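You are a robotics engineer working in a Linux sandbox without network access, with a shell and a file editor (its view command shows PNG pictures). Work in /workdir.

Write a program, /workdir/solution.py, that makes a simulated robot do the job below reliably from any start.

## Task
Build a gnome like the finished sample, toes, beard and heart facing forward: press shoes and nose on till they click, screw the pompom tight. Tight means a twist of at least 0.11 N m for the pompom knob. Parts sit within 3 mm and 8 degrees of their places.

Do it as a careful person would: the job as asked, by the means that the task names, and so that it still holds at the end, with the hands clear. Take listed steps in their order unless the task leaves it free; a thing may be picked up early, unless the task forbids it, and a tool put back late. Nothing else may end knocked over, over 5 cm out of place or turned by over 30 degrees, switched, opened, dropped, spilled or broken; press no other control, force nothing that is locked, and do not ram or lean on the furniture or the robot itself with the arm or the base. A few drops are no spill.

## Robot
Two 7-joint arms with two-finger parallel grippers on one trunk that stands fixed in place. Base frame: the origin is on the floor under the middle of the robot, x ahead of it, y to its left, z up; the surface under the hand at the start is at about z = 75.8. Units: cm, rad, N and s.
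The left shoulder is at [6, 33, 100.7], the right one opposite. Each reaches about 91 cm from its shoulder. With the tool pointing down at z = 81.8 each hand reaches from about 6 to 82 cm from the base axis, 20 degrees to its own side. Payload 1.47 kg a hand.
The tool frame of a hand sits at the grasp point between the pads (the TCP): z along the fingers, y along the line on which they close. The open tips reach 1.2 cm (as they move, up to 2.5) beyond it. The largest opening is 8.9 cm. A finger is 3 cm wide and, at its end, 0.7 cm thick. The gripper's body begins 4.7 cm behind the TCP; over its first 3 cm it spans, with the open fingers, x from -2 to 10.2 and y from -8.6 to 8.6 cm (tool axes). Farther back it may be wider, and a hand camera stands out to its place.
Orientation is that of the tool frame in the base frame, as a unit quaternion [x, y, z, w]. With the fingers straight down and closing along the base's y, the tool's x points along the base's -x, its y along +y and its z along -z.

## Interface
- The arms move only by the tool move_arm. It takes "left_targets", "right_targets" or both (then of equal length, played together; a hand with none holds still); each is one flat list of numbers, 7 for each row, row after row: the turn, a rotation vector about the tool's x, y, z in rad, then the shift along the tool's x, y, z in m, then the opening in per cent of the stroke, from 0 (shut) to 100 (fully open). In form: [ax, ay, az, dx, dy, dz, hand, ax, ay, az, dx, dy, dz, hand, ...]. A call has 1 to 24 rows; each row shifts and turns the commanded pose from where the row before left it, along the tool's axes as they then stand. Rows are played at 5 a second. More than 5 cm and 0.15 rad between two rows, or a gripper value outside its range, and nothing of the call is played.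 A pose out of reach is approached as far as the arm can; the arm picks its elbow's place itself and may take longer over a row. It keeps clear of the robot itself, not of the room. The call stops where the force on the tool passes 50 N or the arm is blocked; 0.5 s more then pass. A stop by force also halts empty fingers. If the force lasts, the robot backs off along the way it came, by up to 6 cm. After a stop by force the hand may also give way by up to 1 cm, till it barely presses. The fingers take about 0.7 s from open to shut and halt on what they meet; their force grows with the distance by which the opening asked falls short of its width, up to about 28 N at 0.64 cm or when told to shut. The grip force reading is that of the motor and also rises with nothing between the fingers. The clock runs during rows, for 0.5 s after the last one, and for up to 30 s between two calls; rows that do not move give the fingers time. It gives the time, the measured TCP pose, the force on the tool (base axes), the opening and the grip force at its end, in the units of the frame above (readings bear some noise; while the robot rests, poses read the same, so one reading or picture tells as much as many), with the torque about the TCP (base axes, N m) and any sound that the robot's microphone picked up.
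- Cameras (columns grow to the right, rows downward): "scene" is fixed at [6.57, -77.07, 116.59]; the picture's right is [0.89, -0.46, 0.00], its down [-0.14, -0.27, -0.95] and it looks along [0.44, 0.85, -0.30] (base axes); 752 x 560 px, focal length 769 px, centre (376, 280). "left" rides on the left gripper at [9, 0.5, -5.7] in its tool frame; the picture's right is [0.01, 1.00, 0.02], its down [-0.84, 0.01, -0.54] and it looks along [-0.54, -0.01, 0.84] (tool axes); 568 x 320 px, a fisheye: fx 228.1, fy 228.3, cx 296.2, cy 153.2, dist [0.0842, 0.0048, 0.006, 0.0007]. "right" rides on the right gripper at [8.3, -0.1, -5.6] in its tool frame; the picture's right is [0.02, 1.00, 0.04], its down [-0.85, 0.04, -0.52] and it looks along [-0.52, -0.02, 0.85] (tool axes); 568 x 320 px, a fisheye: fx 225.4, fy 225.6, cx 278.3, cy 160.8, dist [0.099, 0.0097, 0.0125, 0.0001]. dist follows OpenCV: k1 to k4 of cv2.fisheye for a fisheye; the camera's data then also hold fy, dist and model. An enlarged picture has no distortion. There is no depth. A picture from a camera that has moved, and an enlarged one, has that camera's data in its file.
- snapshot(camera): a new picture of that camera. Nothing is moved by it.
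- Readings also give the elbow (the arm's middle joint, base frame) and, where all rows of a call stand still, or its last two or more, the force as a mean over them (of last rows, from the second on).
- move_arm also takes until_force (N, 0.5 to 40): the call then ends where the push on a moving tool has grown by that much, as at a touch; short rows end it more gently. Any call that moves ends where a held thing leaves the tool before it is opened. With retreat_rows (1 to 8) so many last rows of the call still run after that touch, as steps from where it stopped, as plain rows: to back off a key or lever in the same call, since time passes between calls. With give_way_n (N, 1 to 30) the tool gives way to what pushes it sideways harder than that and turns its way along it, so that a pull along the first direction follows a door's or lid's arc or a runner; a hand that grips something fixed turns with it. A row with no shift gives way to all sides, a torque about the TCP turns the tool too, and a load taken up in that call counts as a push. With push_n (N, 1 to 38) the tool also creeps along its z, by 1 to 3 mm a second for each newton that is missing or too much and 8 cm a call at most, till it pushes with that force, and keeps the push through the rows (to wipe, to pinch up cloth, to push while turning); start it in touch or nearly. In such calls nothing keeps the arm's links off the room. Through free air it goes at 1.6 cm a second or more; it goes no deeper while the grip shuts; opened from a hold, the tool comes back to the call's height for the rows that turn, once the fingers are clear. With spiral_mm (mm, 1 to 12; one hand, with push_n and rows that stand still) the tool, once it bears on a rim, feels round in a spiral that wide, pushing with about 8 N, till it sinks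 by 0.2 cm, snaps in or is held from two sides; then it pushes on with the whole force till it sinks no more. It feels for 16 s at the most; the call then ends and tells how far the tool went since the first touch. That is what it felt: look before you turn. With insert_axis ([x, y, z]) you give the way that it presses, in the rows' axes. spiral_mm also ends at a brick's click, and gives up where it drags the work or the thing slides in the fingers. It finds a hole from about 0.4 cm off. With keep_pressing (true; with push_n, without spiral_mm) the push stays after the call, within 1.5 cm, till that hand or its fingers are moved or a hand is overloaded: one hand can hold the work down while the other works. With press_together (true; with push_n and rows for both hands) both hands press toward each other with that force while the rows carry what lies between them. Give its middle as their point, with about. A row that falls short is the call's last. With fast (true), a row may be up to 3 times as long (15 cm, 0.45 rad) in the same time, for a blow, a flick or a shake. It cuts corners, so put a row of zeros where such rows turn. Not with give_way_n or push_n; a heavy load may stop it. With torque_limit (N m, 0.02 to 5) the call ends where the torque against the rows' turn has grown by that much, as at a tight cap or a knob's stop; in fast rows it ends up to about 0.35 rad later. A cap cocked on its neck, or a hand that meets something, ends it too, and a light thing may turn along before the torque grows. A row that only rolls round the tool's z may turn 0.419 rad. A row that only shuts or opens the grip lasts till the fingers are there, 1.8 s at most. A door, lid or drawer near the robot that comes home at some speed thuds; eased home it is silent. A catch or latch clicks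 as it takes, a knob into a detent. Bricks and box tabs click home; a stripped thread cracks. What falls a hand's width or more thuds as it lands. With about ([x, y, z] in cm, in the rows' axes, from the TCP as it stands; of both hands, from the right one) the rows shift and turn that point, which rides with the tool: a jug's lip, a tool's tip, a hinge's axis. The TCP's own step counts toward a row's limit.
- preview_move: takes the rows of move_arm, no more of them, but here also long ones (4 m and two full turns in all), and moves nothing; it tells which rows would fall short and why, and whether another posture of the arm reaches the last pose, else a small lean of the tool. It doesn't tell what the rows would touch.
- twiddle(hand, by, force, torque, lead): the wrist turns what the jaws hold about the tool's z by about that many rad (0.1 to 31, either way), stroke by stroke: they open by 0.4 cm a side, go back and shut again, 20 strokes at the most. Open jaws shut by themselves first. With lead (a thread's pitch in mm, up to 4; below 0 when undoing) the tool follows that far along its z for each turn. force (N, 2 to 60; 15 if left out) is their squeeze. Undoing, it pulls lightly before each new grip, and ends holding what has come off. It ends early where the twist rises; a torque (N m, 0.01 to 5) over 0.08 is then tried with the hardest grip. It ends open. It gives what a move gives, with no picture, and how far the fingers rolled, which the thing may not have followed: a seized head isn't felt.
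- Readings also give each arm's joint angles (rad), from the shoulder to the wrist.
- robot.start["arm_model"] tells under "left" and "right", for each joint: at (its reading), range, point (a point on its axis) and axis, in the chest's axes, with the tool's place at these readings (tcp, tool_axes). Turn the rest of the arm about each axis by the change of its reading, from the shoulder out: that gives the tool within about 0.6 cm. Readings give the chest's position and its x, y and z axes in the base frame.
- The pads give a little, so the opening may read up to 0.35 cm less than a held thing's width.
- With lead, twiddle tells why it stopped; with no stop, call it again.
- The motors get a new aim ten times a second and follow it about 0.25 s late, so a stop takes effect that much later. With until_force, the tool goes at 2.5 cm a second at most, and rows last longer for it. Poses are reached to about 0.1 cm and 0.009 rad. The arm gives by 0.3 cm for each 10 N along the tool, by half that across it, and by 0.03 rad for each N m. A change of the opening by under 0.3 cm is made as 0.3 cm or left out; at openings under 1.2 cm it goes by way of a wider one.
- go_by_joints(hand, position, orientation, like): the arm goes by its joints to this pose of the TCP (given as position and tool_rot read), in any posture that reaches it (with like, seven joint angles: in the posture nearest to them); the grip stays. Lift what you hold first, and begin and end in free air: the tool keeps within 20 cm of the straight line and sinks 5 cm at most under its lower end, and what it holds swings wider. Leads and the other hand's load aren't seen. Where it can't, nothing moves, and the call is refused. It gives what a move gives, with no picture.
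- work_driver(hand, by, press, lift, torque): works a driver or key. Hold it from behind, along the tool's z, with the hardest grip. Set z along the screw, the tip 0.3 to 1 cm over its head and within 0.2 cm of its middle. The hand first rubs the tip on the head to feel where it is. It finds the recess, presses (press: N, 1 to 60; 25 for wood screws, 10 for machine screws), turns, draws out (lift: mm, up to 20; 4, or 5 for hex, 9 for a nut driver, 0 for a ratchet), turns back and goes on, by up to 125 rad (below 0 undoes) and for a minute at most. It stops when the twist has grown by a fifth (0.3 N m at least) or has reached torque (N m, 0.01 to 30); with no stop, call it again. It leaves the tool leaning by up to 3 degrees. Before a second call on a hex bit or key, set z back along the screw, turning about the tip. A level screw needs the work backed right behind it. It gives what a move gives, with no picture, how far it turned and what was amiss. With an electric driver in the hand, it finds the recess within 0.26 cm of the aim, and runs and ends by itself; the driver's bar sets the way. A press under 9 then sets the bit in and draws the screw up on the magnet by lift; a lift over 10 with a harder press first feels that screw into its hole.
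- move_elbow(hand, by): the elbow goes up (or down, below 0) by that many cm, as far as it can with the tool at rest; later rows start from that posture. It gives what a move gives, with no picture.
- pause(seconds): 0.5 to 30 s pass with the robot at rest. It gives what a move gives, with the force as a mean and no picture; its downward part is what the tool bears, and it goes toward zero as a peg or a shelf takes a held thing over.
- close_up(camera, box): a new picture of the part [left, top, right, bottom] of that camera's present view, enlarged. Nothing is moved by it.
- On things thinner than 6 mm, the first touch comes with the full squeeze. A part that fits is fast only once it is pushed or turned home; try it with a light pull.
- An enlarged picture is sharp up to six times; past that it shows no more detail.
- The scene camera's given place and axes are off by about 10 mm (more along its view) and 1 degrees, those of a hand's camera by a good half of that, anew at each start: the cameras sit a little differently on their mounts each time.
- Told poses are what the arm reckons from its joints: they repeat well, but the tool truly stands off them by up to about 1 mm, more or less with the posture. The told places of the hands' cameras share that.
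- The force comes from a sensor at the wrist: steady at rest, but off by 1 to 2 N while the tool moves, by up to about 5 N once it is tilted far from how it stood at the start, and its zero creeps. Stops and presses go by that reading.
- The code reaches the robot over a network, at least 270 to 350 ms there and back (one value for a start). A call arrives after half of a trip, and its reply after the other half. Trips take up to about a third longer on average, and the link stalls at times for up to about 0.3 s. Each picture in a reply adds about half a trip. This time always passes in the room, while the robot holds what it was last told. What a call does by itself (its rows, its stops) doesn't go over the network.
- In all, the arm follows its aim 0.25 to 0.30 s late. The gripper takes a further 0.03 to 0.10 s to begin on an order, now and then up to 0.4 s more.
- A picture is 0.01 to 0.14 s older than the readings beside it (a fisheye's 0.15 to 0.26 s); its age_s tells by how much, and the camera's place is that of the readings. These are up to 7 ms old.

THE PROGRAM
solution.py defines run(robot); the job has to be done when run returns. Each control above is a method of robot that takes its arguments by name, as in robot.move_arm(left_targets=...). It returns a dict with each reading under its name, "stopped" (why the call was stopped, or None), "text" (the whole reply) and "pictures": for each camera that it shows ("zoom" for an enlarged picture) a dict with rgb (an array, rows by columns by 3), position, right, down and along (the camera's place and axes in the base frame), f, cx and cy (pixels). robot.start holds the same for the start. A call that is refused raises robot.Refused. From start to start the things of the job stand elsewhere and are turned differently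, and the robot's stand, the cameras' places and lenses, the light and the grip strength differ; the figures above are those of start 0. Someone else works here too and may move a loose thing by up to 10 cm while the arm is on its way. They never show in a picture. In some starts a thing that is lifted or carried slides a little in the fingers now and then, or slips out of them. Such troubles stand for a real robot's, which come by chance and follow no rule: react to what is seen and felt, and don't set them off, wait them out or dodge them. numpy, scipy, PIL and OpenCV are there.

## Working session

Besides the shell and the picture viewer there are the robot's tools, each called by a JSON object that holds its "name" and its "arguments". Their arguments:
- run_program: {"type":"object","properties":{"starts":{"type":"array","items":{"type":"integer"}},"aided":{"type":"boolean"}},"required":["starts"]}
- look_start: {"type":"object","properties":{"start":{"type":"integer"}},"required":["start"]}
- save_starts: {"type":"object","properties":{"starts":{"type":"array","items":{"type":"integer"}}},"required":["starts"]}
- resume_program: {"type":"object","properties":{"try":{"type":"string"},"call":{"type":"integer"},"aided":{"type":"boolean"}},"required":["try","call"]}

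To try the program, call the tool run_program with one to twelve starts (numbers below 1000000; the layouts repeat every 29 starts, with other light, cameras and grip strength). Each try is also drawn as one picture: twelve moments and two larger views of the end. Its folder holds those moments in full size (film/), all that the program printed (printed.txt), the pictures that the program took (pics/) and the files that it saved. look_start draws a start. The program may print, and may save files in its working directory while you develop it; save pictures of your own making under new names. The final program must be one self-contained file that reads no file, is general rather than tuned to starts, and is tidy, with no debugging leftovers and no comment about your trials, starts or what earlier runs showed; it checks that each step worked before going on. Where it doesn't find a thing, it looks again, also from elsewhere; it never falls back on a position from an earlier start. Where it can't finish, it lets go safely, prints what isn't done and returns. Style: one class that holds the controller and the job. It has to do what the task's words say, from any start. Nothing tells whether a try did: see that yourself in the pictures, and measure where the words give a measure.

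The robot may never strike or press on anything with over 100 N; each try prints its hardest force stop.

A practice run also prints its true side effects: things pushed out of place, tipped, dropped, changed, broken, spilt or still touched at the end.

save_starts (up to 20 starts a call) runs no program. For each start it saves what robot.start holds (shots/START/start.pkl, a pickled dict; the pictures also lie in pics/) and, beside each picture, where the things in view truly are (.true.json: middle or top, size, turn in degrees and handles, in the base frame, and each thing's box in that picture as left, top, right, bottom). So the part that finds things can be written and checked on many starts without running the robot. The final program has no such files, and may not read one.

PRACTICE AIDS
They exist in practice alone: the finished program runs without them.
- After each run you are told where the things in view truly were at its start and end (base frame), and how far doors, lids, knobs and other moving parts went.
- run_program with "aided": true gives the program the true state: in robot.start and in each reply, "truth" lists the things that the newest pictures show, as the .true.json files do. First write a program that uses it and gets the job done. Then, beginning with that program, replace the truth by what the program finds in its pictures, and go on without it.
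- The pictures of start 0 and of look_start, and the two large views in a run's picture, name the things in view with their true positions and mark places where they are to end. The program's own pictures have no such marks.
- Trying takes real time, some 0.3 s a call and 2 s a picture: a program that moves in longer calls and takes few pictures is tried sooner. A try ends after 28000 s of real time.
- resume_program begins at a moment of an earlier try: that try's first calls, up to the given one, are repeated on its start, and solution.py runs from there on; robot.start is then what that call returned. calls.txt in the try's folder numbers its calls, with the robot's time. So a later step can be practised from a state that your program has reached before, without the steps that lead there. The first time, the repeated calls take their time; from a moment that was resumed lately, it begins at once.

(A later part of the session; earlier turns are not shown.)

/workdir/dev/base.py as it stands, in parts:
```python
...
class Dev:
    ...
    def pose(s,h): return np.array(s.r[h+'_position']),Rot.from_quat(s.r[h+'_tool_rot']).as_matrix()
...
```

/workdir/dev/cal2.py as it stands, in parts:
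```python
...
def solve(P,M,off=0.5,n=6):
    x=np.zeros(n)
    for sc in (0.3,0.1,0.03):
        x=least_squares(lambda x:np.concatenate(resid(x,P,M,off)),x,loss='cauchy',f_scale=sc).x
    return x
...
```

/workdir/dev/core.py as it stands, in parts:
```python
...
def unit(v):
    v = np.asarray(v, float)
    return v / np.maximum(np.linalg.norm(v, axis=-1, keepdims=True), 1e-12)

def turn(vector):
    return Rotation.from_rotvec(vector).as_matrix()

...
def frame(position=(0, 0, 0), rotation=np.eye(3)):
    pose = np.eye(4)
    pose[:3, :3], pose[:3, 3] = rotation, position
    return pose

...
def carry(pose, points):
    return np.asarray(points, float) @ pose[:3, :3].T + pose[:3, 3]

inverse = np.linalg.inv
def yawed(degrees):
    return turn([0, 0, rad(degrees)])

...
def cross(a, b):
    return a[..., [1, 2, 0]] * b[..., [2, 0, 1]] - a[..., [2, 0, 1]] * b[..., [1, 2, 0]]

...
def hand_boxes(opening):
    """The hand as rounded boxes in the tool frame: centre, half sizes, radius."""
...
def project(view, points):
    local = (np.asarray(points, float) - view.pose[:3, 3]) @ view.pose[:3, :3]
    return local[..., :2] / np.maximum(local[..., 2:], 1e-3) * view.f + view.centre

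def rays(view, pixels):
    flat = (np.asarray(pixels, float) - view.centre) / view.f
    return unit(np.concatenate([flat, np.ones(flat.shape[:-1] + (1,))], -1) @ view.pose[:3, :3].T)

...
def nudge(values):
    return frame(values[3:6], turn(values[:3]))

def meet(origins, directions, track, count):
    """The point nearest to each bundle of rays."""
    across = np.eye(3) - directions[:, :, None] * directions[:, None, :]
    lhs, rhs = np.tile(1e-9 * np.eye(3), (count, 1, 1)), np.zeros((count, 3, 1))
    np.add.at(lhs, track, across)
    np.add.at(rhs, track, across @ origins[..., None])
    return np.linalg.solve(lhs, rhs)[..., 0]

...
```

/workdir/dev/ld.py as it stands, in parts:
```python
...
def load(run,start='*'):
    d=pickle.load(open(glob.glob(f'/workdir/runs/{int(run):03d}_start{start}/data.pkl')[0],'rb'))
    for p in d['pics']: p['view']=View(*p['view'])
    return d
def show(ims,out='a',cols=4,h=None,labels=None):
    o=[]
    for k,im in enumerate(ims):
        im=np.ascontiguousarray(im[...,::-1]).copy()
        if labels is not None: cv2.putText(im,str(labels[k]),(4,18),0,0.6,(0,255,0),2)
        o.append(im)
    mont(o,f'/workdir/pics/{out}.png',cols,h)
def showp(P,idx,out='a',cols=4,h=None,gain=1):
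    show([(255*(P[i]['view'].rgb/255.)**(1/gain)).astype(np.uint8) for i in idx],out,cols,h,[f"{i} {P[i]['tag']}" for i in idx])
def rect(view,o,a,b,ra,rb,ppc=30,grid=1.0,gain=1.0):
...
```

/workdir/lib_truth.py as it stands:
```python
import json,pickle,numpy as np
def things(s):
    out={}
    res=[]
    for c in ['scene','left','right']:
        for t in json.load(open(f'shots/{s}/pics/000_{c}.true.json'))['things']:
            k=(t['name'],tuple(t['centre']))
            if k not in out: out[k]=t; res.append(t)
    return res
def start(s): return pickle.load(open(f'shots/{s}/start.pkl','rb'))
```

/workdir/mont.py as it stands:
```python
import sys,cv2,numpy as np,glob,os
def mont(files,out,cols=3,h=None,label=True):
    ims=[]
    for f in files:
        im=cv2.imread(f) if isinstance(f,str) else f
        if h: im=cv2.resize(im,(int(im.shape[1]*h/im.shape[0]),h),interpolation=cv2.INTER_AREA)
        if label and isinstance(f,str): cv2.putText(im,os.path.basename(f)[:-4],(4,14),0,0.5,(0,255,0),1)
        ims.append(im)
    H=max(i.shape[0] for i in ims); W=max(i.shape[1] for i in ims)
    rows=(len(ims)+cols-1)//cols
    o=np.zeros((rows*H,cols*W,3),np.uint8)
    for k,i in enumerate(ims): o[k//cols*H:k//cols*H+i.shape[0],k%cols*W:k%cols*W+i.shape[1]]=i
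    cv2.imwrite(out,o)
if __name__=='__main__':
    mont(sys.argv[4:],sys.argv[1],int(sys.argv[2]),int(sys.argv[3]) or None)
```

View /workdir/pics/a.png

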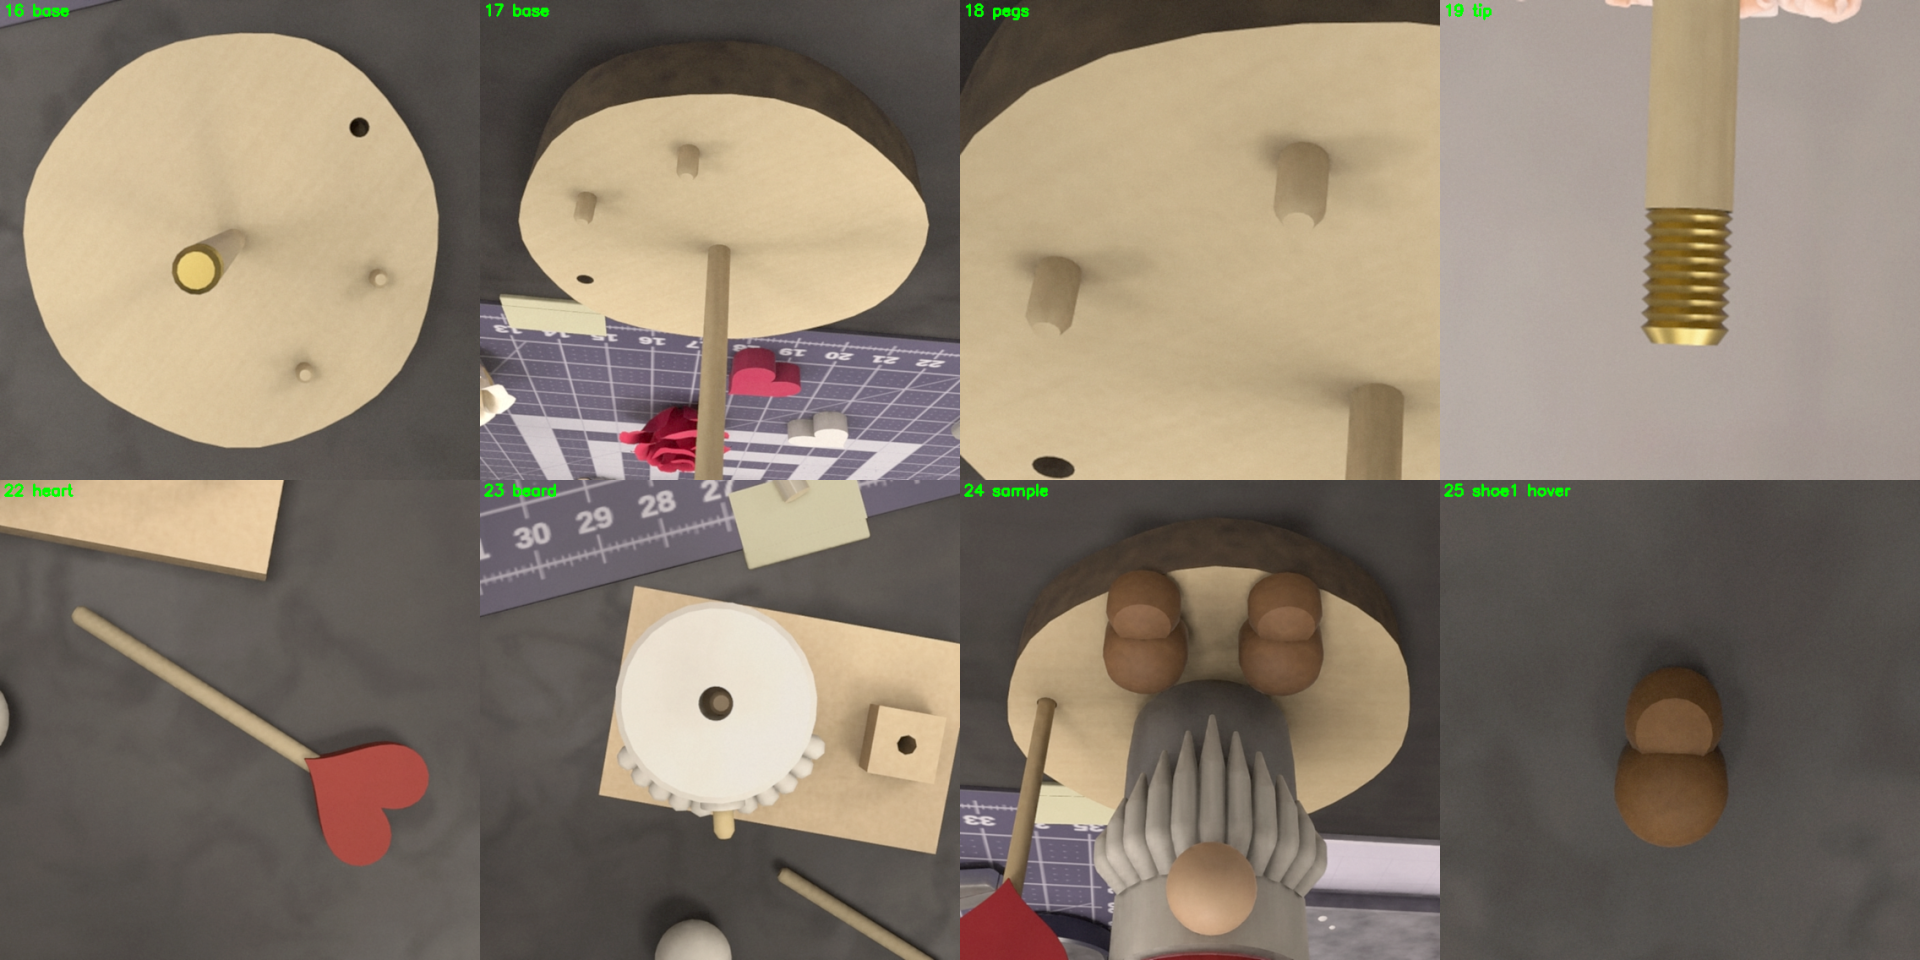

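```bash
cd /workdir; python - <<'E'
import sys; sys.path.insert(0,'dev')
from ld import *
from lib_truth import things
d=load(6); P=d['pics']
k=568/480
def tri(obs):
    o=np.array([P[i]['view'].pose[:3,3] for i,_ in obs]); r=np.array([rays(P[i]['view'],(np.array(p)+.5)*k-.5) for i,p in obs])
    X=meet(o,r,np.zeros(len(obs),int),1)[0]; return X,[np.linalg.norm(project(P[i]['view'],X)-((np.array(p)+.5)*k-.5)).round(1) for i,p in obs]
pts={'hole':[(16,(359,127)),(17,(585-480,279)),(18,(1053-960,467))],
'peg1':[(16,(380,279)),(17,(584-480,221)),(18,(1048-960,330))],
'peg2':[(16,(305,374)),(17,(687-480,177)),(18,(1298-960,221))],
'tip':[(16,(196,270)),(19,(1684-1440,344))]}
X={n:tri(o) for n,o in pts.items()}
R=yawed(-36)
for n,(x,e) in X.items(): print(n,x,e,(x-[*X['tip'][0][:2],75.8])@R)
for s in range(29):
    T=things(s); o=f'{s:2d}'
    for t in T:
        n={'log slice base':'B','gnome body':'bo','gnome beard':'be','gnome hat':'ha','heart pick':'he','gnome shoe':'sh','gnome nose':'no','pompom knob':'po'}.get(t['name'])
        if n: 
            x,y=t['centre'][:2]; o+=f" {n}({x:.0f},{y:.0f}"+(f",{(t['yaw']-90+180)%360-180:.0f}" if n in('B','be','he','sh') else '')+')'
            if n=='B': o+=f"L{np.hypot(x-6,y-33):.0f}R{np.hypot(x-6,y+33):.0f}"
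    print(o)
E
```

```text
hole [58.791 -7.238 77.942] [np.float64(0.2), np.float64(1.0), np.float64(2.1)] [ 5.637 -1.045  2.142]
peg1 [53.747 -7.983 78.903] [np.float64(1.0), np.float64(2.3), np.float64(4.0)] [ 1.995 -4.612  3.103]
peg2 [50.531 -5.629 78.896] [np.float64(0.7), np.float64(1.4), np.float64(2.1)] [-1.991 -4.597  3.096]
tip [54.844 -3.08  97.251] [np.float64(0.8), np.float64(1.4)] [ 0.     0.    21.451]
 0 B(55,-3,-126)L61R57 bo(46,-27) be(51,24,-176) ha(40,-19) he(41,17,-122) sh(62,-28,88) sh(31,25,-100) no(43,4) po(41,25)
 1 B(55,-9,-171)L65R55 bo(42,-38) be(57,12,173) ha(57,-27) he(42,-11,74) sh(52,-22,-76) sh(40,-27,125) no(46,20) po(45,10)
 2 B(42,-13,-175)L58R42 bo(39,5) be(51,11,173) ha(34,-28) he(46,-1,165) sh(27,-35,100) sh(40,11,155) no(30,-13) po(32,-5)
 3 B(52,0,87)L56R57 bo(58,-20) be(48,25,-168) ha(60,-11) he(52,13,-159) sh(40,11,178) sh(44,-21,171) no(36,9) po(36,26)
 4 B(39,-28,171)L69R33 bo(43,-4) be(50,14,-174) ha(52,-22) he(38,9,-105) sh(50,-12,-155) sh(35,-5,-66) no(43,-10) po(35,-13)
 5 B(53,-4,-174)L60R55 bo(43,-11) be(54,24,-165) ha(52,-28) he(43,15,41) sh(59,12,-166) sh(43,-29,-104) no(47,-40) po(41,2)
 6 B(45,-20,-168)L66R41 bo(48,-41) be(49,8,161) ha(32,-33) he(48,-6,149) sh(40,8,-27) sh(32,-46,-119) no(35,4) po(33,-27)
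 7 B(51,4,176)L54R58 bo(43,-16) be(48,26,162) ha(57,-23) he(37,20,79) sh(51,-12,-154) sh(35,30,-65) no(57,-11) po(39,0)
 8 B(64,-5,153)L70R65 bo(59,-26) be(73,15,161) ha(50,-31) he(61,15,94) sh(53,-23,-145) sh(52,-10,-76) no(56,-40) po(58,-16)
 9 B(58,-3,-162)L63R60 bo(70,-42) be(54,17,-149) ha(58,-26) he(44,11,64) sh(52,-25,-178) sh(47,5,-83) no(43,-7) po(58,-16)
10 B(68,6,-78)L67R73 bo(64,-26) be(67,24,168) ha(69,-14) he(53,-8,-24) sh(57,-13,-123) sh(77,-12,-60) no(54,26) po(72,-19)
11 B(68,-11,90)L76R66 bo(49,-34) be(77,8,163) ha(58,-47) he(59,10,87) sh(56,-12,115) sh(57,-3,-55) no(59,-22) po(64,5)
12 B(56,-4,8)L62R58 bo(54,-33) be(52,18,-154) ha(65,-39) he(44,15,-95) sh(41,1,-77) sh(59,-18,175) no(38,11) po(53,-16)
13 B(60,1,176)L63R64 bo(71,4) be(70,24,172) ha(68,-26) he(63,-18,-1) sh(74,-4,20) sh(53,-23,137) no(56,18) po(59,-23)
14 B(46,-14,164)L62R44 bo(36,-42) be(55,9,-167) ha(44,-27) he(46,1,-47) sh(38,-6,47) sh(45,13,175) no(35,-12) po(38,-24)
15 B(57,-1,34)L61R61 bo(61,-23) be(59,19,-163) ha(52,-24) he(46,-5,-95) sh(45,21,-113) sh(60,-16,59) no(46,4) po(51,15)
16 B(48,3,165)L52R55 bo(52,-16) be(43,27,176) ha(36,-26) he(31,7,146) sh(30,22,-161) sh(35,28,-80) no(39,-16) po(52,-28)
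17 B(54,-7,159)L62R54 bo(44,-33) be(55,12,177) ha(57,-18) he(42,6,-105) sh(41,-15,39) sh(36,-24,-71) no(43,-19) po(46,20)
18 B(38,-10,-172)L54R39 bo(30,-23) be(41,18,-153) ha(41,-23) he(41,2,0) sh(29,5,-112) sh(27,-7,44) no(40,-48) po(29,-38)
19 B(40,-8,118)L54R42 bo(46,-41) be(44,12,173) ha(36,-30) he(25,16,42) sh(31,4,42) sh(36,12,148) no(32,-20) po(44,-26)
20 B(49,7,-90)L50R59 bo(48,-18) be(46,32,-153) ha(50,-8) he(34,30,-166) sh(37,2,13) sh(37,6,-175) no(38,13) po(36,19)
21 B(44,-9,23)L57R45 bo(28,-14) be(44,22,-156) ha(45,-33) he(40,7,153) sh(38,-28,135) sh(33,-6,-23) no(36,-24) po(29,9)
22 B(63,-1,159)L66R65 bo(47,-32) be(67,26,175) ha(65,-29) he(60,14,151) sh(58,-14,54) sh(56,-29,64) no(57,31) po(53,4)
23 B(50,-1,85)L56R54 bo(48,-25) be(61,18,155) ha(44,-36) he(53,-17,-167) sh(54,-27,-142) sh(43,-11,49) no(61,-7) po(51,13)
24 B(48,-12,156)L62R47 bo(54,-35) be(65,10,134) ha(39,-37) he(53,18,-169) sh(46,-25,-107) sh(65,-14,33) no(60,-10) po(58,-17)
25 B(52,-14,159)L66R50 bo(52,-34) be(57,9,-165) ha(41,-35) he(57,-4,-8) sh(45,-45,-149) sh(42,-1,108) no(43,-10) po(37,-25)
26 B(52,-18,171)L69R48 bo(38,-40) be(59,9,166) ha(52,-35) he(44,-2,59) sh(43,-24,-141) sh(48,7,92) no(41,-34) po(39,-13)
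27 B(50,-6,166)L59R52 bo(51,-33) be(59,16,162) ha(39,-24) he(62,1,-98) sh(38,-14,-51) sh(47,17,153) no(42,10) po(44,-18)
28 B(57,6,-154)L57R64 bo(54,-13) be(54,34,-167) ha(42,10) he(54,19,-147) sh(37,28,7) sh(60,-6,2) no(42,18) po(48,-16)
```

```bash
cd /workdir
python - <<'E'
import sys; sys.path.insert(0,'dev')
from ld import *
ims=[];lab=[]
for s in (37,68,33,98,136,162):
    P=load(7,s)['pics']
    for i in (1,9,11,14):
        ims.append(P[i]['view'].rgb); lab.append(f'{s}:{i}')
show(ims,'a',6,320,lab)
d=load(7,37); print(d['start']['arm_model']['left']['range'])
E
```

```text
[[-3.05433, 3.05433], [-2.02458, 2.05949], [-3.05433, 3.05433], [-0.05236, 3.15905], [-3.05433, 3.05433], [-1.65806, 3.10669], [-3.05433, 3.05433]]
```

View /workdir/pics/a.png

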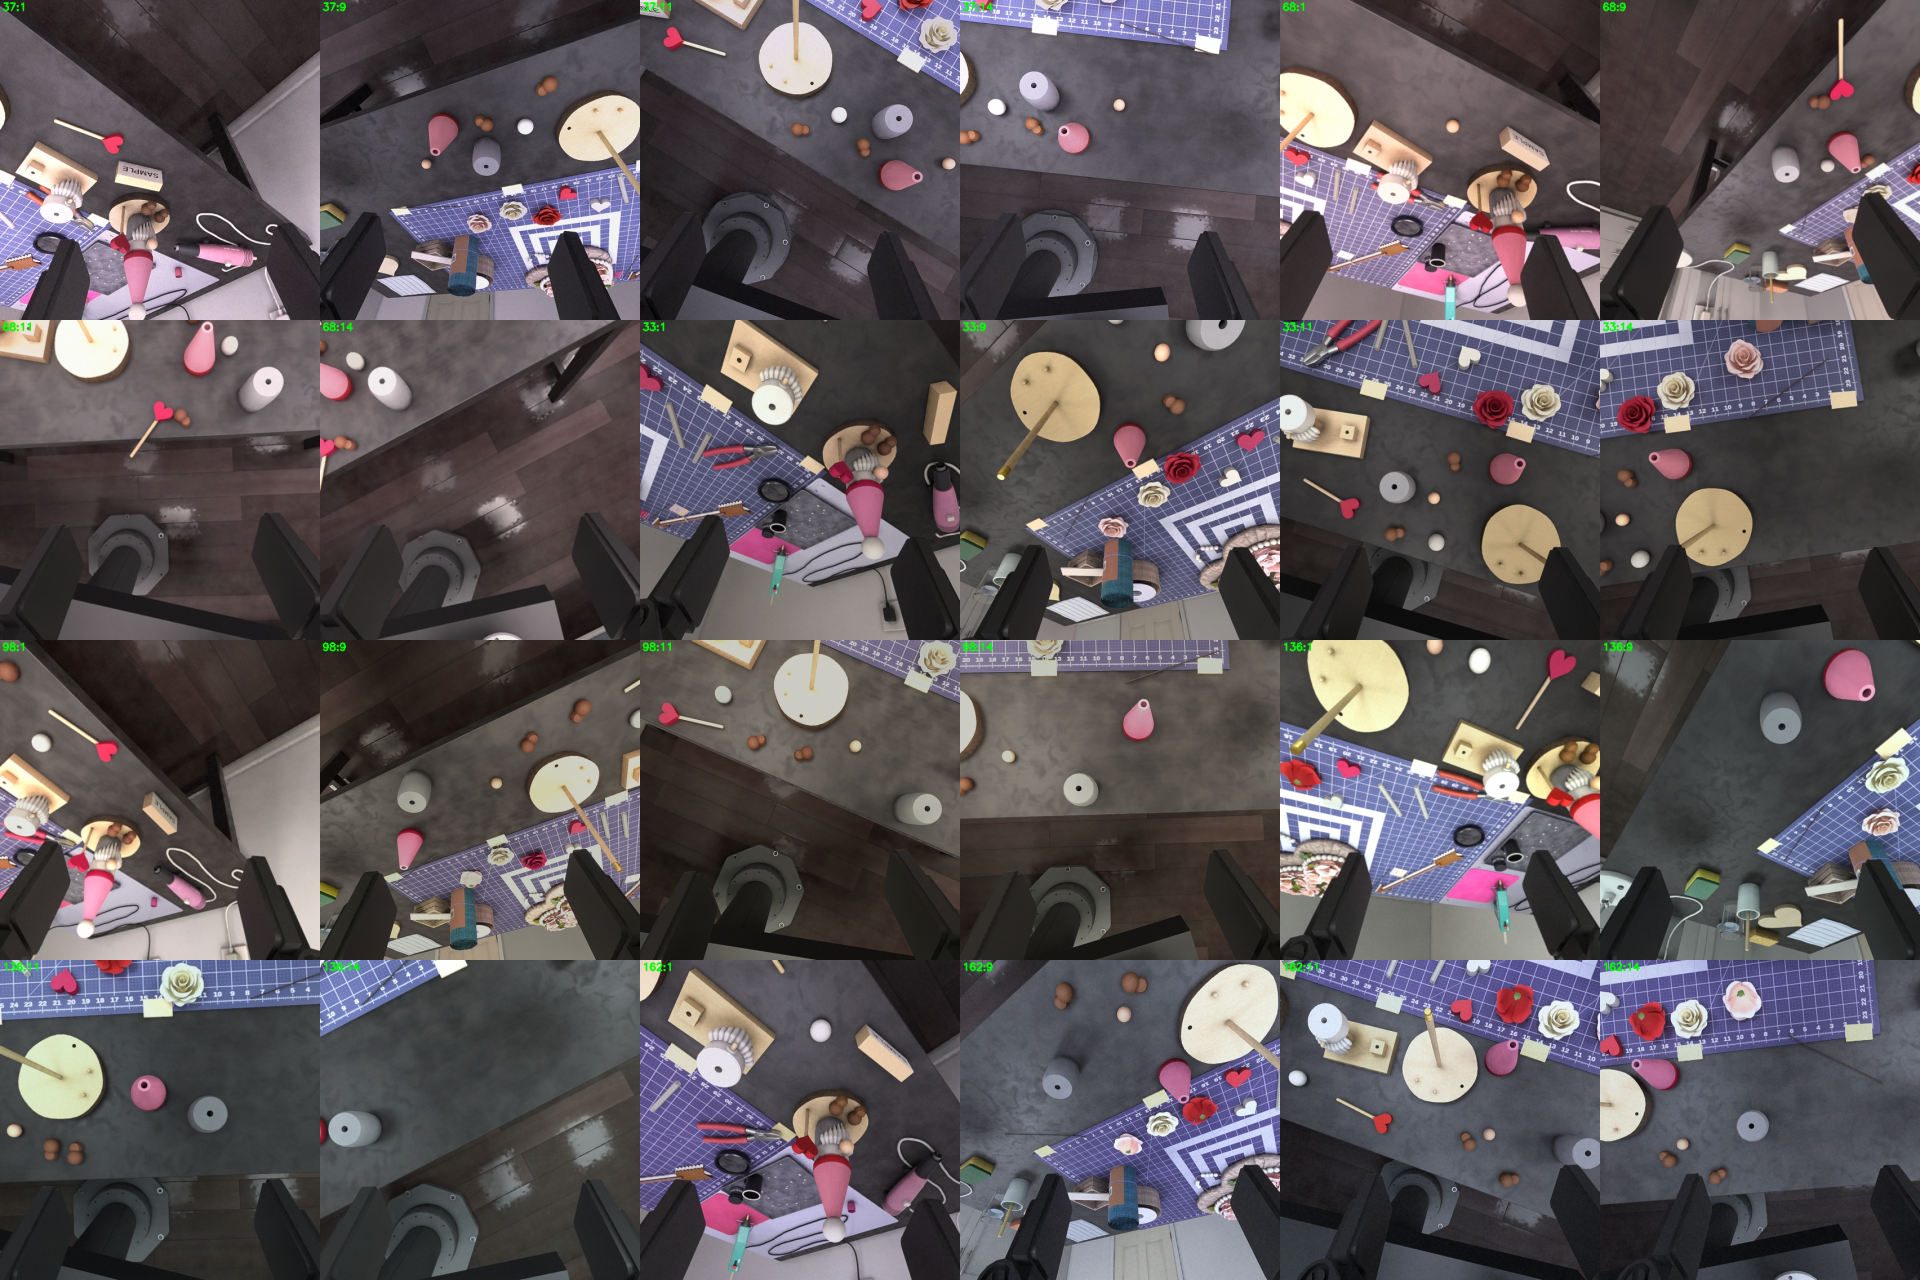

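```bash
cd /workdir; python - <<'E'
import sys; sys.path.insert(0,'dev')
from ld import *
d=load(6); P=d['pics']
showp(P,[20,21,26,27,28,30,31,34,35,37,38,39,41,42,43,45,46,47],'a',6,320,1.3)
E
```

```text
(no output)
```

View /workdir/pics/a.png

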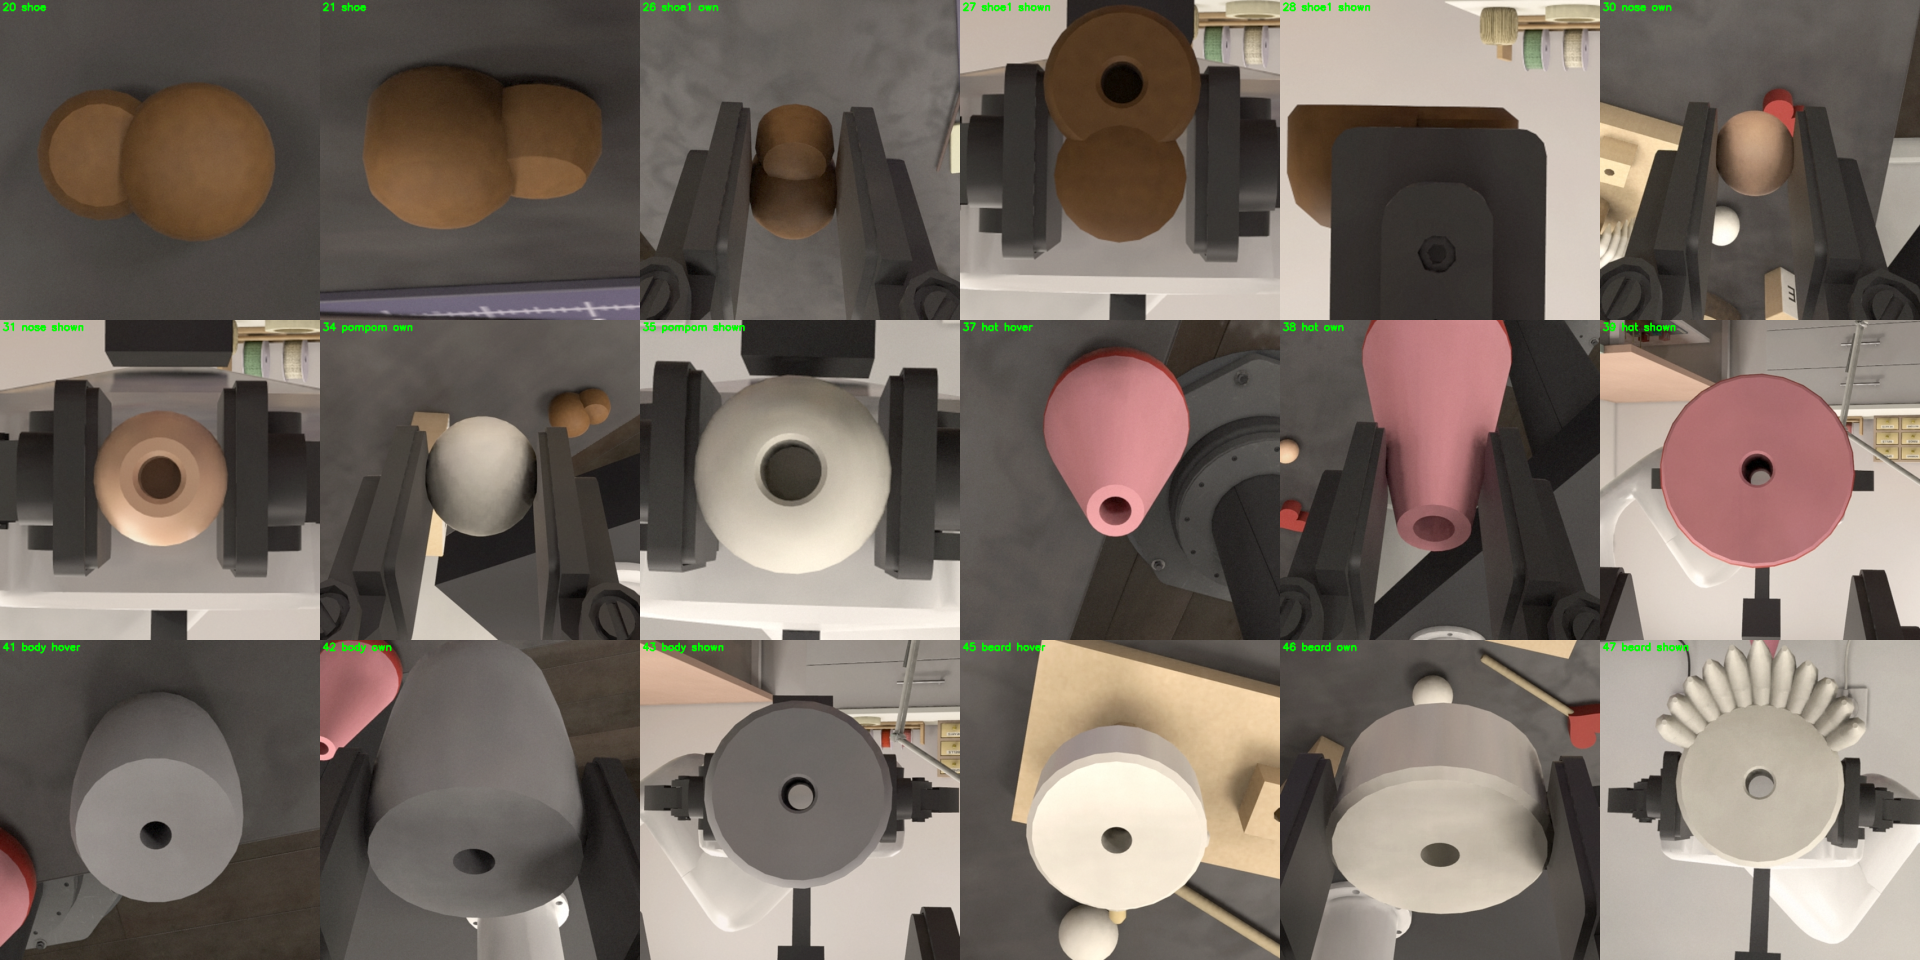

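```bash
cd /workdir; cat > dev/vis.py <<'E'
from scipy.spatial import ConvexHull
Piece = namedtuple("Piece", "points planes")

def convex(*clouds):
    points = np.vstack(clouds)
    return Piece(points, np.unique(ConvexHull(points).equations.round(4), axis=0))

def lathe(*profile, at=np.eye(4), sides=36):
    """Points on a solid turned about z; the profile lists (radius, height)."""
    rings = np.vstack([np.linspace(a, b, 2 + int(np.hypot(*np.subtract(b, a)) / 0.8))[:-1] for a, b in zip(profile, profile[1:])] + [profile[-1]])
    angles = np.linspace(0, 2 * np.pi, sides, endpoint=False)
    return carry(at, np.stack(np.broadcast_arrays(rings[:, :1] * np.cos(angles), rings[:, :1] * np.sin(angles), rings[:, 1:]), -1).reshape(-1, 3))

def turned(*profile, **options):
    return convex(lathe(*profile, **options))

def disc(radius, height, **options):
    return turned((radius, height - 0.005), (radius, height + 0.005), **options)

def bead(radius, middle):
    angles = np.linspace(np.arccos(middle / radius), np.pi - 0.05, 14)
    return turned(*zip(radius * np.sin(angles), middle - radius * np.cos(angles)))

def block(centre, half):
    return convex(np.array(list(np.ndindex(2, 2, 2))) * 2 * np.asarray(half) - half + centre)

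def strand(degrees):
    length = 4.3 - 2.6 * abs(degrees) / 65
    pose = frame(rotation=yawed(degrees)) @ frame((3.1, 0, 0.3), turn([0, -0.1, 0]))
    return turned((0.1, -length - 0.3), (0.42, 1.1 - length), (0.42, 0), (0.2, 0.35), at=pose, sides=8)

ALONG_X = turn([0, np.pi / 2, 0])
PEGS = {"shoe1": frame((4.6, 2.0, 2.2)), "shoe2": frame((4.6, -2.0, 2.2))}
SOCKET = frame((1.05, 5.64, 0))
SHAPES = {
    "base": [turned((0.395, 2.2), (0.395, 20.2)), turned((0.37, 20.2), (0.39, 21.3), (0.3, 21.45)), disc(0.33, 2.2, at=SOCKET),
             *[turned((0.3, 0), (0.3, 0.72), (0.18, 0.9), at=peg) for peg in PEGS.values()]],
    "shoe": [turned((1.15, 0), (1.25, 0.2), (1.25, 1.2), (1.1, 1.6), (0.6, 2.0), (0.05, 2.1)),
             turned((0.95, 0), (1.05, 0.2), (1.05, 0.7), (0.8, 1.2), at=frame((1.5, 0, 0)))],
    "nose": [bead(1.095, 0.9)],
    "pompom": [bead(1.495, 1.3)],
    "body": [turned((2.4, 0), (2.7, 0.5), (2.8, 2), (2.8, 4.5), (2.68, 5.95), (2.35, 6.6)), disc(2.35, 6.6), disc(0.46, 6.6)],
    "hat": [turned((2.8, 0), (2.9, 0.1), (2.9, 1.45)), turned((2.8, 1.45), (0.9, 8.8)), disc(0.9, 8.8), disc(0.46, 8.8)],
    "beard": [turned((2.6, 0), (2.8, 0.2), (2.8, 2.4), (2.6, 2.6)), disc(0.46, 2.6),
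              turned((0.3, 3.1), (0.3, 3.72), (0.18, 3.9), at=frame((0, 0, 1.4), ALONG_X)),
              turned((0.63, 2.7), (0.63, 3.1), at=frame((0, 0, 1.4), ALONG_X)), *map(strand, np.linspace(-65, 65, 11))],
    "heart": [turned((0.2, 0), (0.3, 0.15), (0.3, 8.5)),
              *[convex(lathe((1.05, -0.6), (1.05, 0.6), at=frame((0, y, 10.85), ALONG_X)), [(x, 0, 8.2) for x in (-0.6, 0.6)]) for y in (-0.95, 0.95)]],
}

def outline(view, points, spacing=0.08):
    """Points along the silhouette of a convex cloud, and their outward normals."""
    eye = view.pose[:3, 3]
    points = points[(points - eye) @ view.pose[:3, 2] > 3]
    if len(points) < 4:
        return np.zeros((0, 3)), np.zeros((0, 3))
    corners = points[cv2.convexHull(project(view, points).astype(np.float32), returnPoints=False)[:, 0]]
    edges = np.roll(corners, -1, 0) - corners
    normals = cross(edges, unit(corners - eye))
    gone = np.r_[0, np.cumsum(np.linalg.norm(normals, axis=1))]
    place = np.interp(np.arange(spacing / 2, gone[-1], spacing), gone, np.arange(len(gone)))
    edge = place.astype(int)
    return corners[edge] + (place - edge)[:, None] * edges[edge], unit(normals[edge])

def hidden(eye, points, piece, pose, slack=0.3):
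    """Whether the piece at that pose stands between the eye and each point."""
    back = inverse(pose)
    eye, sight = carry(back, eye), (points - eye) @ back[:3, :3].T
    rate, room = sight @ piece.planes[:, :3].T, -(piece.planes[:, :3] @ eye + piece.planes[:, 3])
    share = room / np.where(np.abs(rate) < 1e-9, 1e-9, rate)
    enter, leave = np.where(rate < 0, share, 0).max(1), np.where(rate >= 0, share, np.inf).min(1)
    return (enter < leave) & (enter < 1 - slack / np.linalg.norm(sight, axis=1))

def inside(view, pixels, border=3):
    return ((pixels > border) & (pixels < np.array(view.rgb.shape[1::-1]) - 1 - border)).all(-1)

def seen_outline(view, shape, pose, blockers):
    """The visible outline of a part: points and normals."""
    eye, found = view.pose[:3, 3], []
    for piece in shape:
        points, normals = outline(view, carry(pose, piece.points))
        keep = inside(view, project(view, points))
        for other, place in [(other, pose) for other in shape if other is not piece] + blockers:
            for margin in (-0.06, 0.06):
                keep[keep] = ~hidden(eye, (points + margin * normals)[keep], other, place)
        for other in shape:
            if other is not piece and keep.any():
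                keep[keep] = (carry(inverse(pose), points[keep]) @ other.planes[:, :3].T + other.planes[:, 3]).max(1) > -0.03
        found.append(np.hstack([points, normals])[keep])
    return np.hsplit(np.vstack(found), 2)

def sample(image, pixels):
    pixels = pixels.astype(np.float32)
    return cv2.remap(image, pixels[..., 0], pixels[..., 1], cv2.INTER_LINEAR, borderMode=cv2.BORDER_REPLICATE)

def edge_strength(view, points, normals, reach):
    """How strong an edge lies at each of 41 steps across the outline, from -reach to reach."""
    if not len(points):
        return np.zeros((0, 41))
    along = cross(normals, unit(points - view.pose[:3, 3]))
    lines = points[:, None] + np.linspace(-1.05, 1.05, 43)[:, None] * reach * normals[:, None]
    image = cv2.GaussianBlur(view.rgb.astype(np.float32), (0, 0), 0.8)
    colours = np.mean([sample(image, project(view, lines + side * along[:, None])) for side in (-0.03, 0, 0.03)], 0)
    return np.linalg.norm(colours[:, 2:] - colours[:, :-2], axis=2)

Fit = namedtuple("Fit", "pose swell support length")

def fit_pose(shape, pose, views, spread, about=None, swell=0.0, blockers=None, debug=None):
    """Fits a part's outline to the edges in the views.

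    `spread` is the prior uncertainty of the turn (3) and shift (3) in the frame `about`, and of the outline's swell."""
    about = pose if about is None else about
    spread, x, chance = np.array(spread, float), np.zeros(7), np.random.default_rng(0)
    def placed(x):
        return about @ nudge(x * spread) @ inverse(about) @ pose
    reach = np.clip(2.5 * max(spread[3:6].max(), 2 * spread[:3].max()), 0.3, 2.0)
    for reach in [*np.geomspace(reach, 0.25, 3), 0.2, 0.2, 0.2]:
        slopes, strengths, keep = [], [], []
        for k, view in enumerate(views):
            points, normals = seen_outline(view, shape, placed(x), blockers[k] if blockers else [])
            points = points + (swell + x[6] * spread[6]) * normals
            strengths.append(edge_strength(view, points, normals, reach))
            lever, push = points - carry(about, (x * spread)[3:6]), normals @ about[:3, :3]
            slopes.append(np.c_[cross(lever @ about[:3, :3], push), push, np.ones(len(points))] * spread)
            keep.append((points, normals))
        slope, strength = np.vstack(slopes), np.vstack(strengths)
        if len(slope) < 10:
            return Fit(pose, swell, 0.0, 0.0)
        rows, steps = np.arange(len(slope)), np.linspace(-reach, reach, 41)
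        if reach > 0.21:
            merit = strength / (strength + 15)
            merit = cv2.GaussianBlur(merit - merit.mean(1, keepdims=True), (5, 1), 1.0)
            middle, scatter = np.zeros(7), np.linalg.inv(np.eye(7) + slope.T @ slope / len(slope) / (reach / 3) ** 2)
            for _ in range(5):
                tries = np.vstack([middle, chance.multivariate_normal(middle, scatter, 300)])
                columns = np.clip(np.rint(20 + tries @ slope.T * 20 / reach), 0, 40).astype(int)
                best = tries[np.argsort(0.3 * ((x + tries) ** 2).sum(1) - merit[rows, columns].sum(1))[:20]]
                middle, scatter = best[:8].mean(0), np.cov(best.T) + 0.1 * scatter
            x = x + middle
            continue
        peaks = np.pad((strength[:, 1:-1] >= strength[:, :-2]) & (strength[:, 1:-1] > strength[:, 2:]), ((0, 0), (1, 1)))
        peak = np.clip((peaks * strength / (strength + 15) * np.exp(-0.5 * (steps / 0.08) ** 2)).argmax(1), 1, 39)
        before, top, after = (strength[rows, peak + k] for k in (-1, 0, 1))
        offset = steps[peak] + reach / 20 * np.clip(0.5 * (after - before) / np.maximum(2 * top - before - after, 1e-6), -0.5, 0.5)
        change = np.zeros(7)
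        for _ in range(4):
            miss = offset - slope @ change
            weight = 150 * top ** 2 / (top ** 2 + 5 ** 2) / (1 + (miss / 0.04) ** 2) ** 2
            change = np.linalg.solve(slope.T * weight @ slope + np.eye(7), slope.T @ (weight * offset) - x)
        x = x + change
    good = (np.abs(miss) < 0.06) & (top > 4)
    if debug is not None: debug.update(keep=keep, miss=miss, top=top, good=good, x=x, sd=np.sqrt(np.diag(np.linalg.inv(slope.T * weight @ slope + np.eye(7))))*spread)
    return Fit(placed(x), swell + x[6] * spread[6], good.mean(), 0.08 * good.sum())

def hand_blockers(tool, opening):
    return [(block(box[:3], box[3:6] + box[6] + 0.08), tool) for box in hand_boxes(opening)[6:]]
E
cat >> dev/ld.py <<'E'
import core
exec(open('/workdir/dev/vis.py').read())
def overlay(views,dbg,gain=1.3,scale=1):
    ims=[];k=0
    for v,(pts,nrm) in zip(views,dbg['keep']):
        im=(255*(v.rgb/255.)**(1/gain)).astype(np.uint8)
        im=cv2.resize(im,None,fx=scale,fy=scale,interpolation=cv2.INTER_CUBIC)
        for p,g in zip(project(v,pts),dbg['good'][k:k+len(pts)]):
            cv2.circle(im,tuple(np.rint(((p+.5)*scale-.5)*16).astype(int).tolist()),14,(0,255,0) if g else (255,0,255),-1,cv2.LINE_AA,4)
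        k+=len(pts); ims.append(im)
    return ims
def yaw_of(p): return np.degrees(np.arctan2(p[1,0],p[0,0]))
E
cat > dev/t_fit.py <<'E'
from ld import *
d=load(6); P=d['pics']
def pose(x,y,z,yaw): return frame((x,y,z),yawed(yaw))
cases=[('base',pose(54.8,-3.2,75.8,-126),[16,17,18,19]),('shoe',pose(61.8,-28.15,75.8,88),[20,21,25]),('nose',pose(43.1,3.6,75.8,0),[29]),('pompom',pose(41.3,25.4,75.8,0),[33]),
('hat',pose(40.3,-18.7,75.8,0),[37]),('body',pose(45.9,-26.7,75.8,0),[41]),('beard',pose(52.1,24.4,82.6,-176),[23,45]),
('heart',frame((41.4,16.9,76.4),yawed(-122)@ALONG_X)@frame((0,0,-5.95)),[22])]
ims=[]
for n,p,idx in cases:
    V=[P[i]['view'] for i in idx]; dbg={}; t=time.time()
    B=[hand_blockers(P[i]['tool'][P[i]['hand']],P[i]['width'][P[i]['hand']]) for i in idx]
    f=fit_pose(SHAPES[n],p,V,[.002,.002,.1,.4,.4,.05,.01],frame(carry(p,[0,0,6*(n=='heart')])),blockers=B,debug=dbg)
    print(n,f.pose[:3,3],yaw_of(f.pose).round(1),np.array(f[1:]),'sd',dbg['sd'],'%.2fs'%(time.time()-t))
    ims+=overlay(V,dbg)
show(ims,'a',5,400)
E
cd dev; python t_fit.py
```

```text
base [54.842 -3.103 75.768] -126.0 [ 0.005  0.92  46.64 ] sd [0.001 0.001 0.002 0.015 0.008 0.015 0.004] 0.25s
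shoe [ 61.746 -28.123  75.818] 87.7 [-0.003  0.937 32.24 ] sd [0.002 0.002 0.01  0.01  0.009 0.014 0.005] 0.11s
nose [43.135  3.576 75.806] 0.1 [0.004 1.    6.88 ] sd [0.002 0.002 0.087 0.014 0.026 0.049 0.007] 0.03s
pompom [41.352 25.374 75.808] 0.0 [0.004 1.    9.36 ] sd [0.002 0.002 0.076 0.024 0.018 0.047 0.007] 0.03s
hat [ 40.418 -18.82   75.832] -1.2 [ 0.008  0.713 27.36 ] sd [0.002 0.002 0.045 0.013 0.016 0.043 0.007] 0.08s
body [ 45.878 -26.723  75.827] -0.9 [ 0.01   0.931 33.36 ] sd [0.002 0.002 0.041 0.02  0.011 0.038 0.007] 0.07s
beard [51.688 24.419 82.655] 175.7 [-0.     0.831 48.16 ] sd [0.002 0.002 0.006 0.009 0.007 0.02  0.004] 0.37s
heart [44.572 21.919 76.402] -88.1 [-0.008  0.776 25.28 ] sd [0.002 0.002 0.002 0.012 0.015 0.046 0.005] 0.06s
```

View /workdir/pics/a.png

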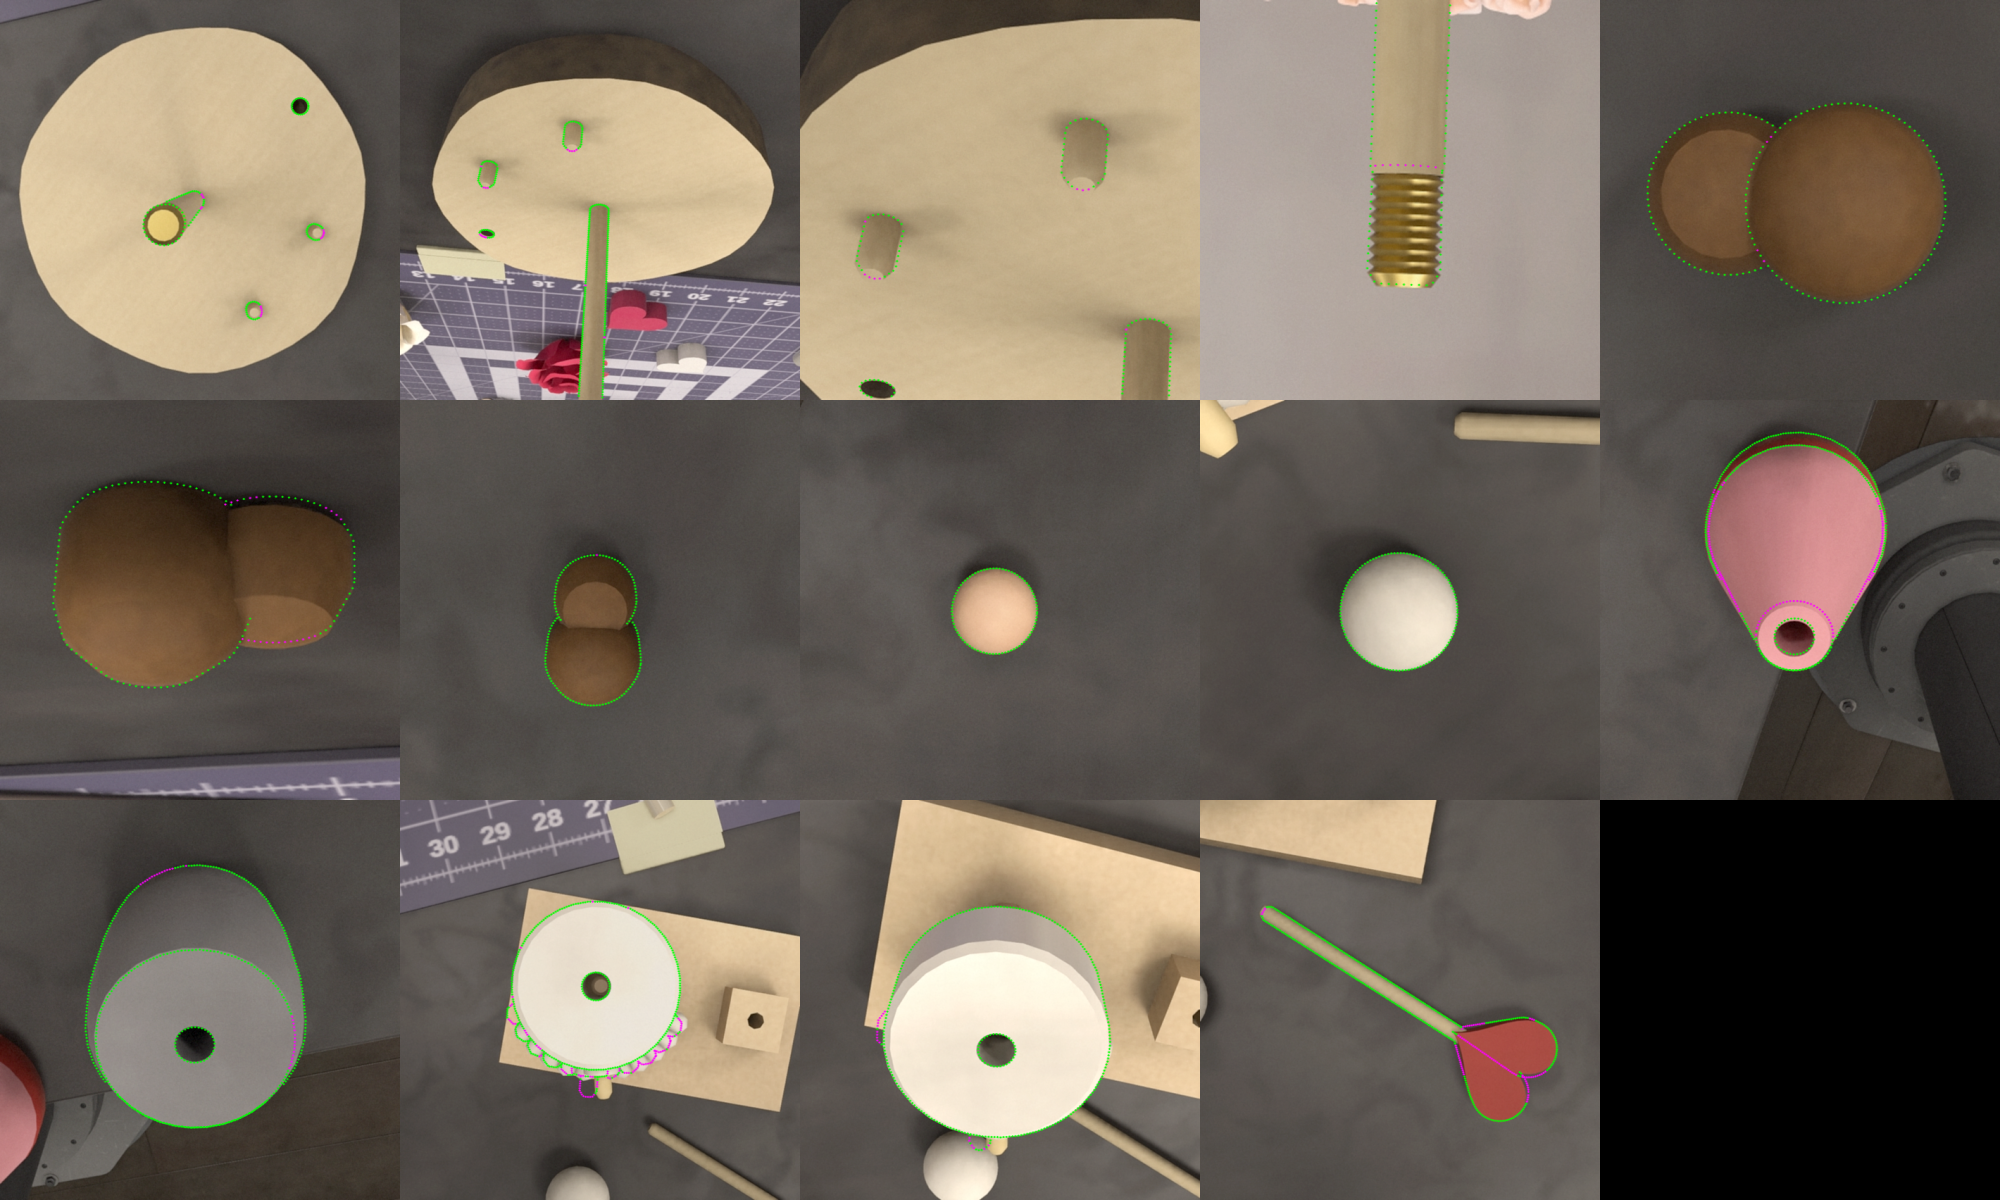

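```bash
cd /workdir/dev; cat > t_m.py <<'E'
from ld import *
d=load(6); P=d['pics']
ims=[]
# heart top face
p=frame((44.572,21.919,77.0),yawed(-122))
ims.append(rect(P[22]['view'],p[:3,3],p[:3,0],p[:3,1],(7,13),(-3,3),100,0.5,1.3))
# beard shown side, hat shown side
for i,ra,rb in ((48,(-5,5),(-8,2)),(40,(-5,5),(-10,0))):
    h='left' if i==48 else 'right'
    T=P[i]['tool'][h]; v=P[i]['view']
    print(i,carry(inverse(T),v.pose[:3,3]))
    ims.append(rect(v,T[:3,3],T[:3,0],-T[:3,2],ra,rb,60,1,1.3))
T=P[47]['tool']['left']; ims.append(rect(P[47]['view'],carry(T,[0,0,2.9]),T[:3,1],T[:3,0],(-5,5),(-6,4),60,1,1.3))
show(ims,'a',2)
E
python t_m.py
```

```text
48 [-0.45  17.929  3.294]
40 [  0.398 -19.626   5.054]
```

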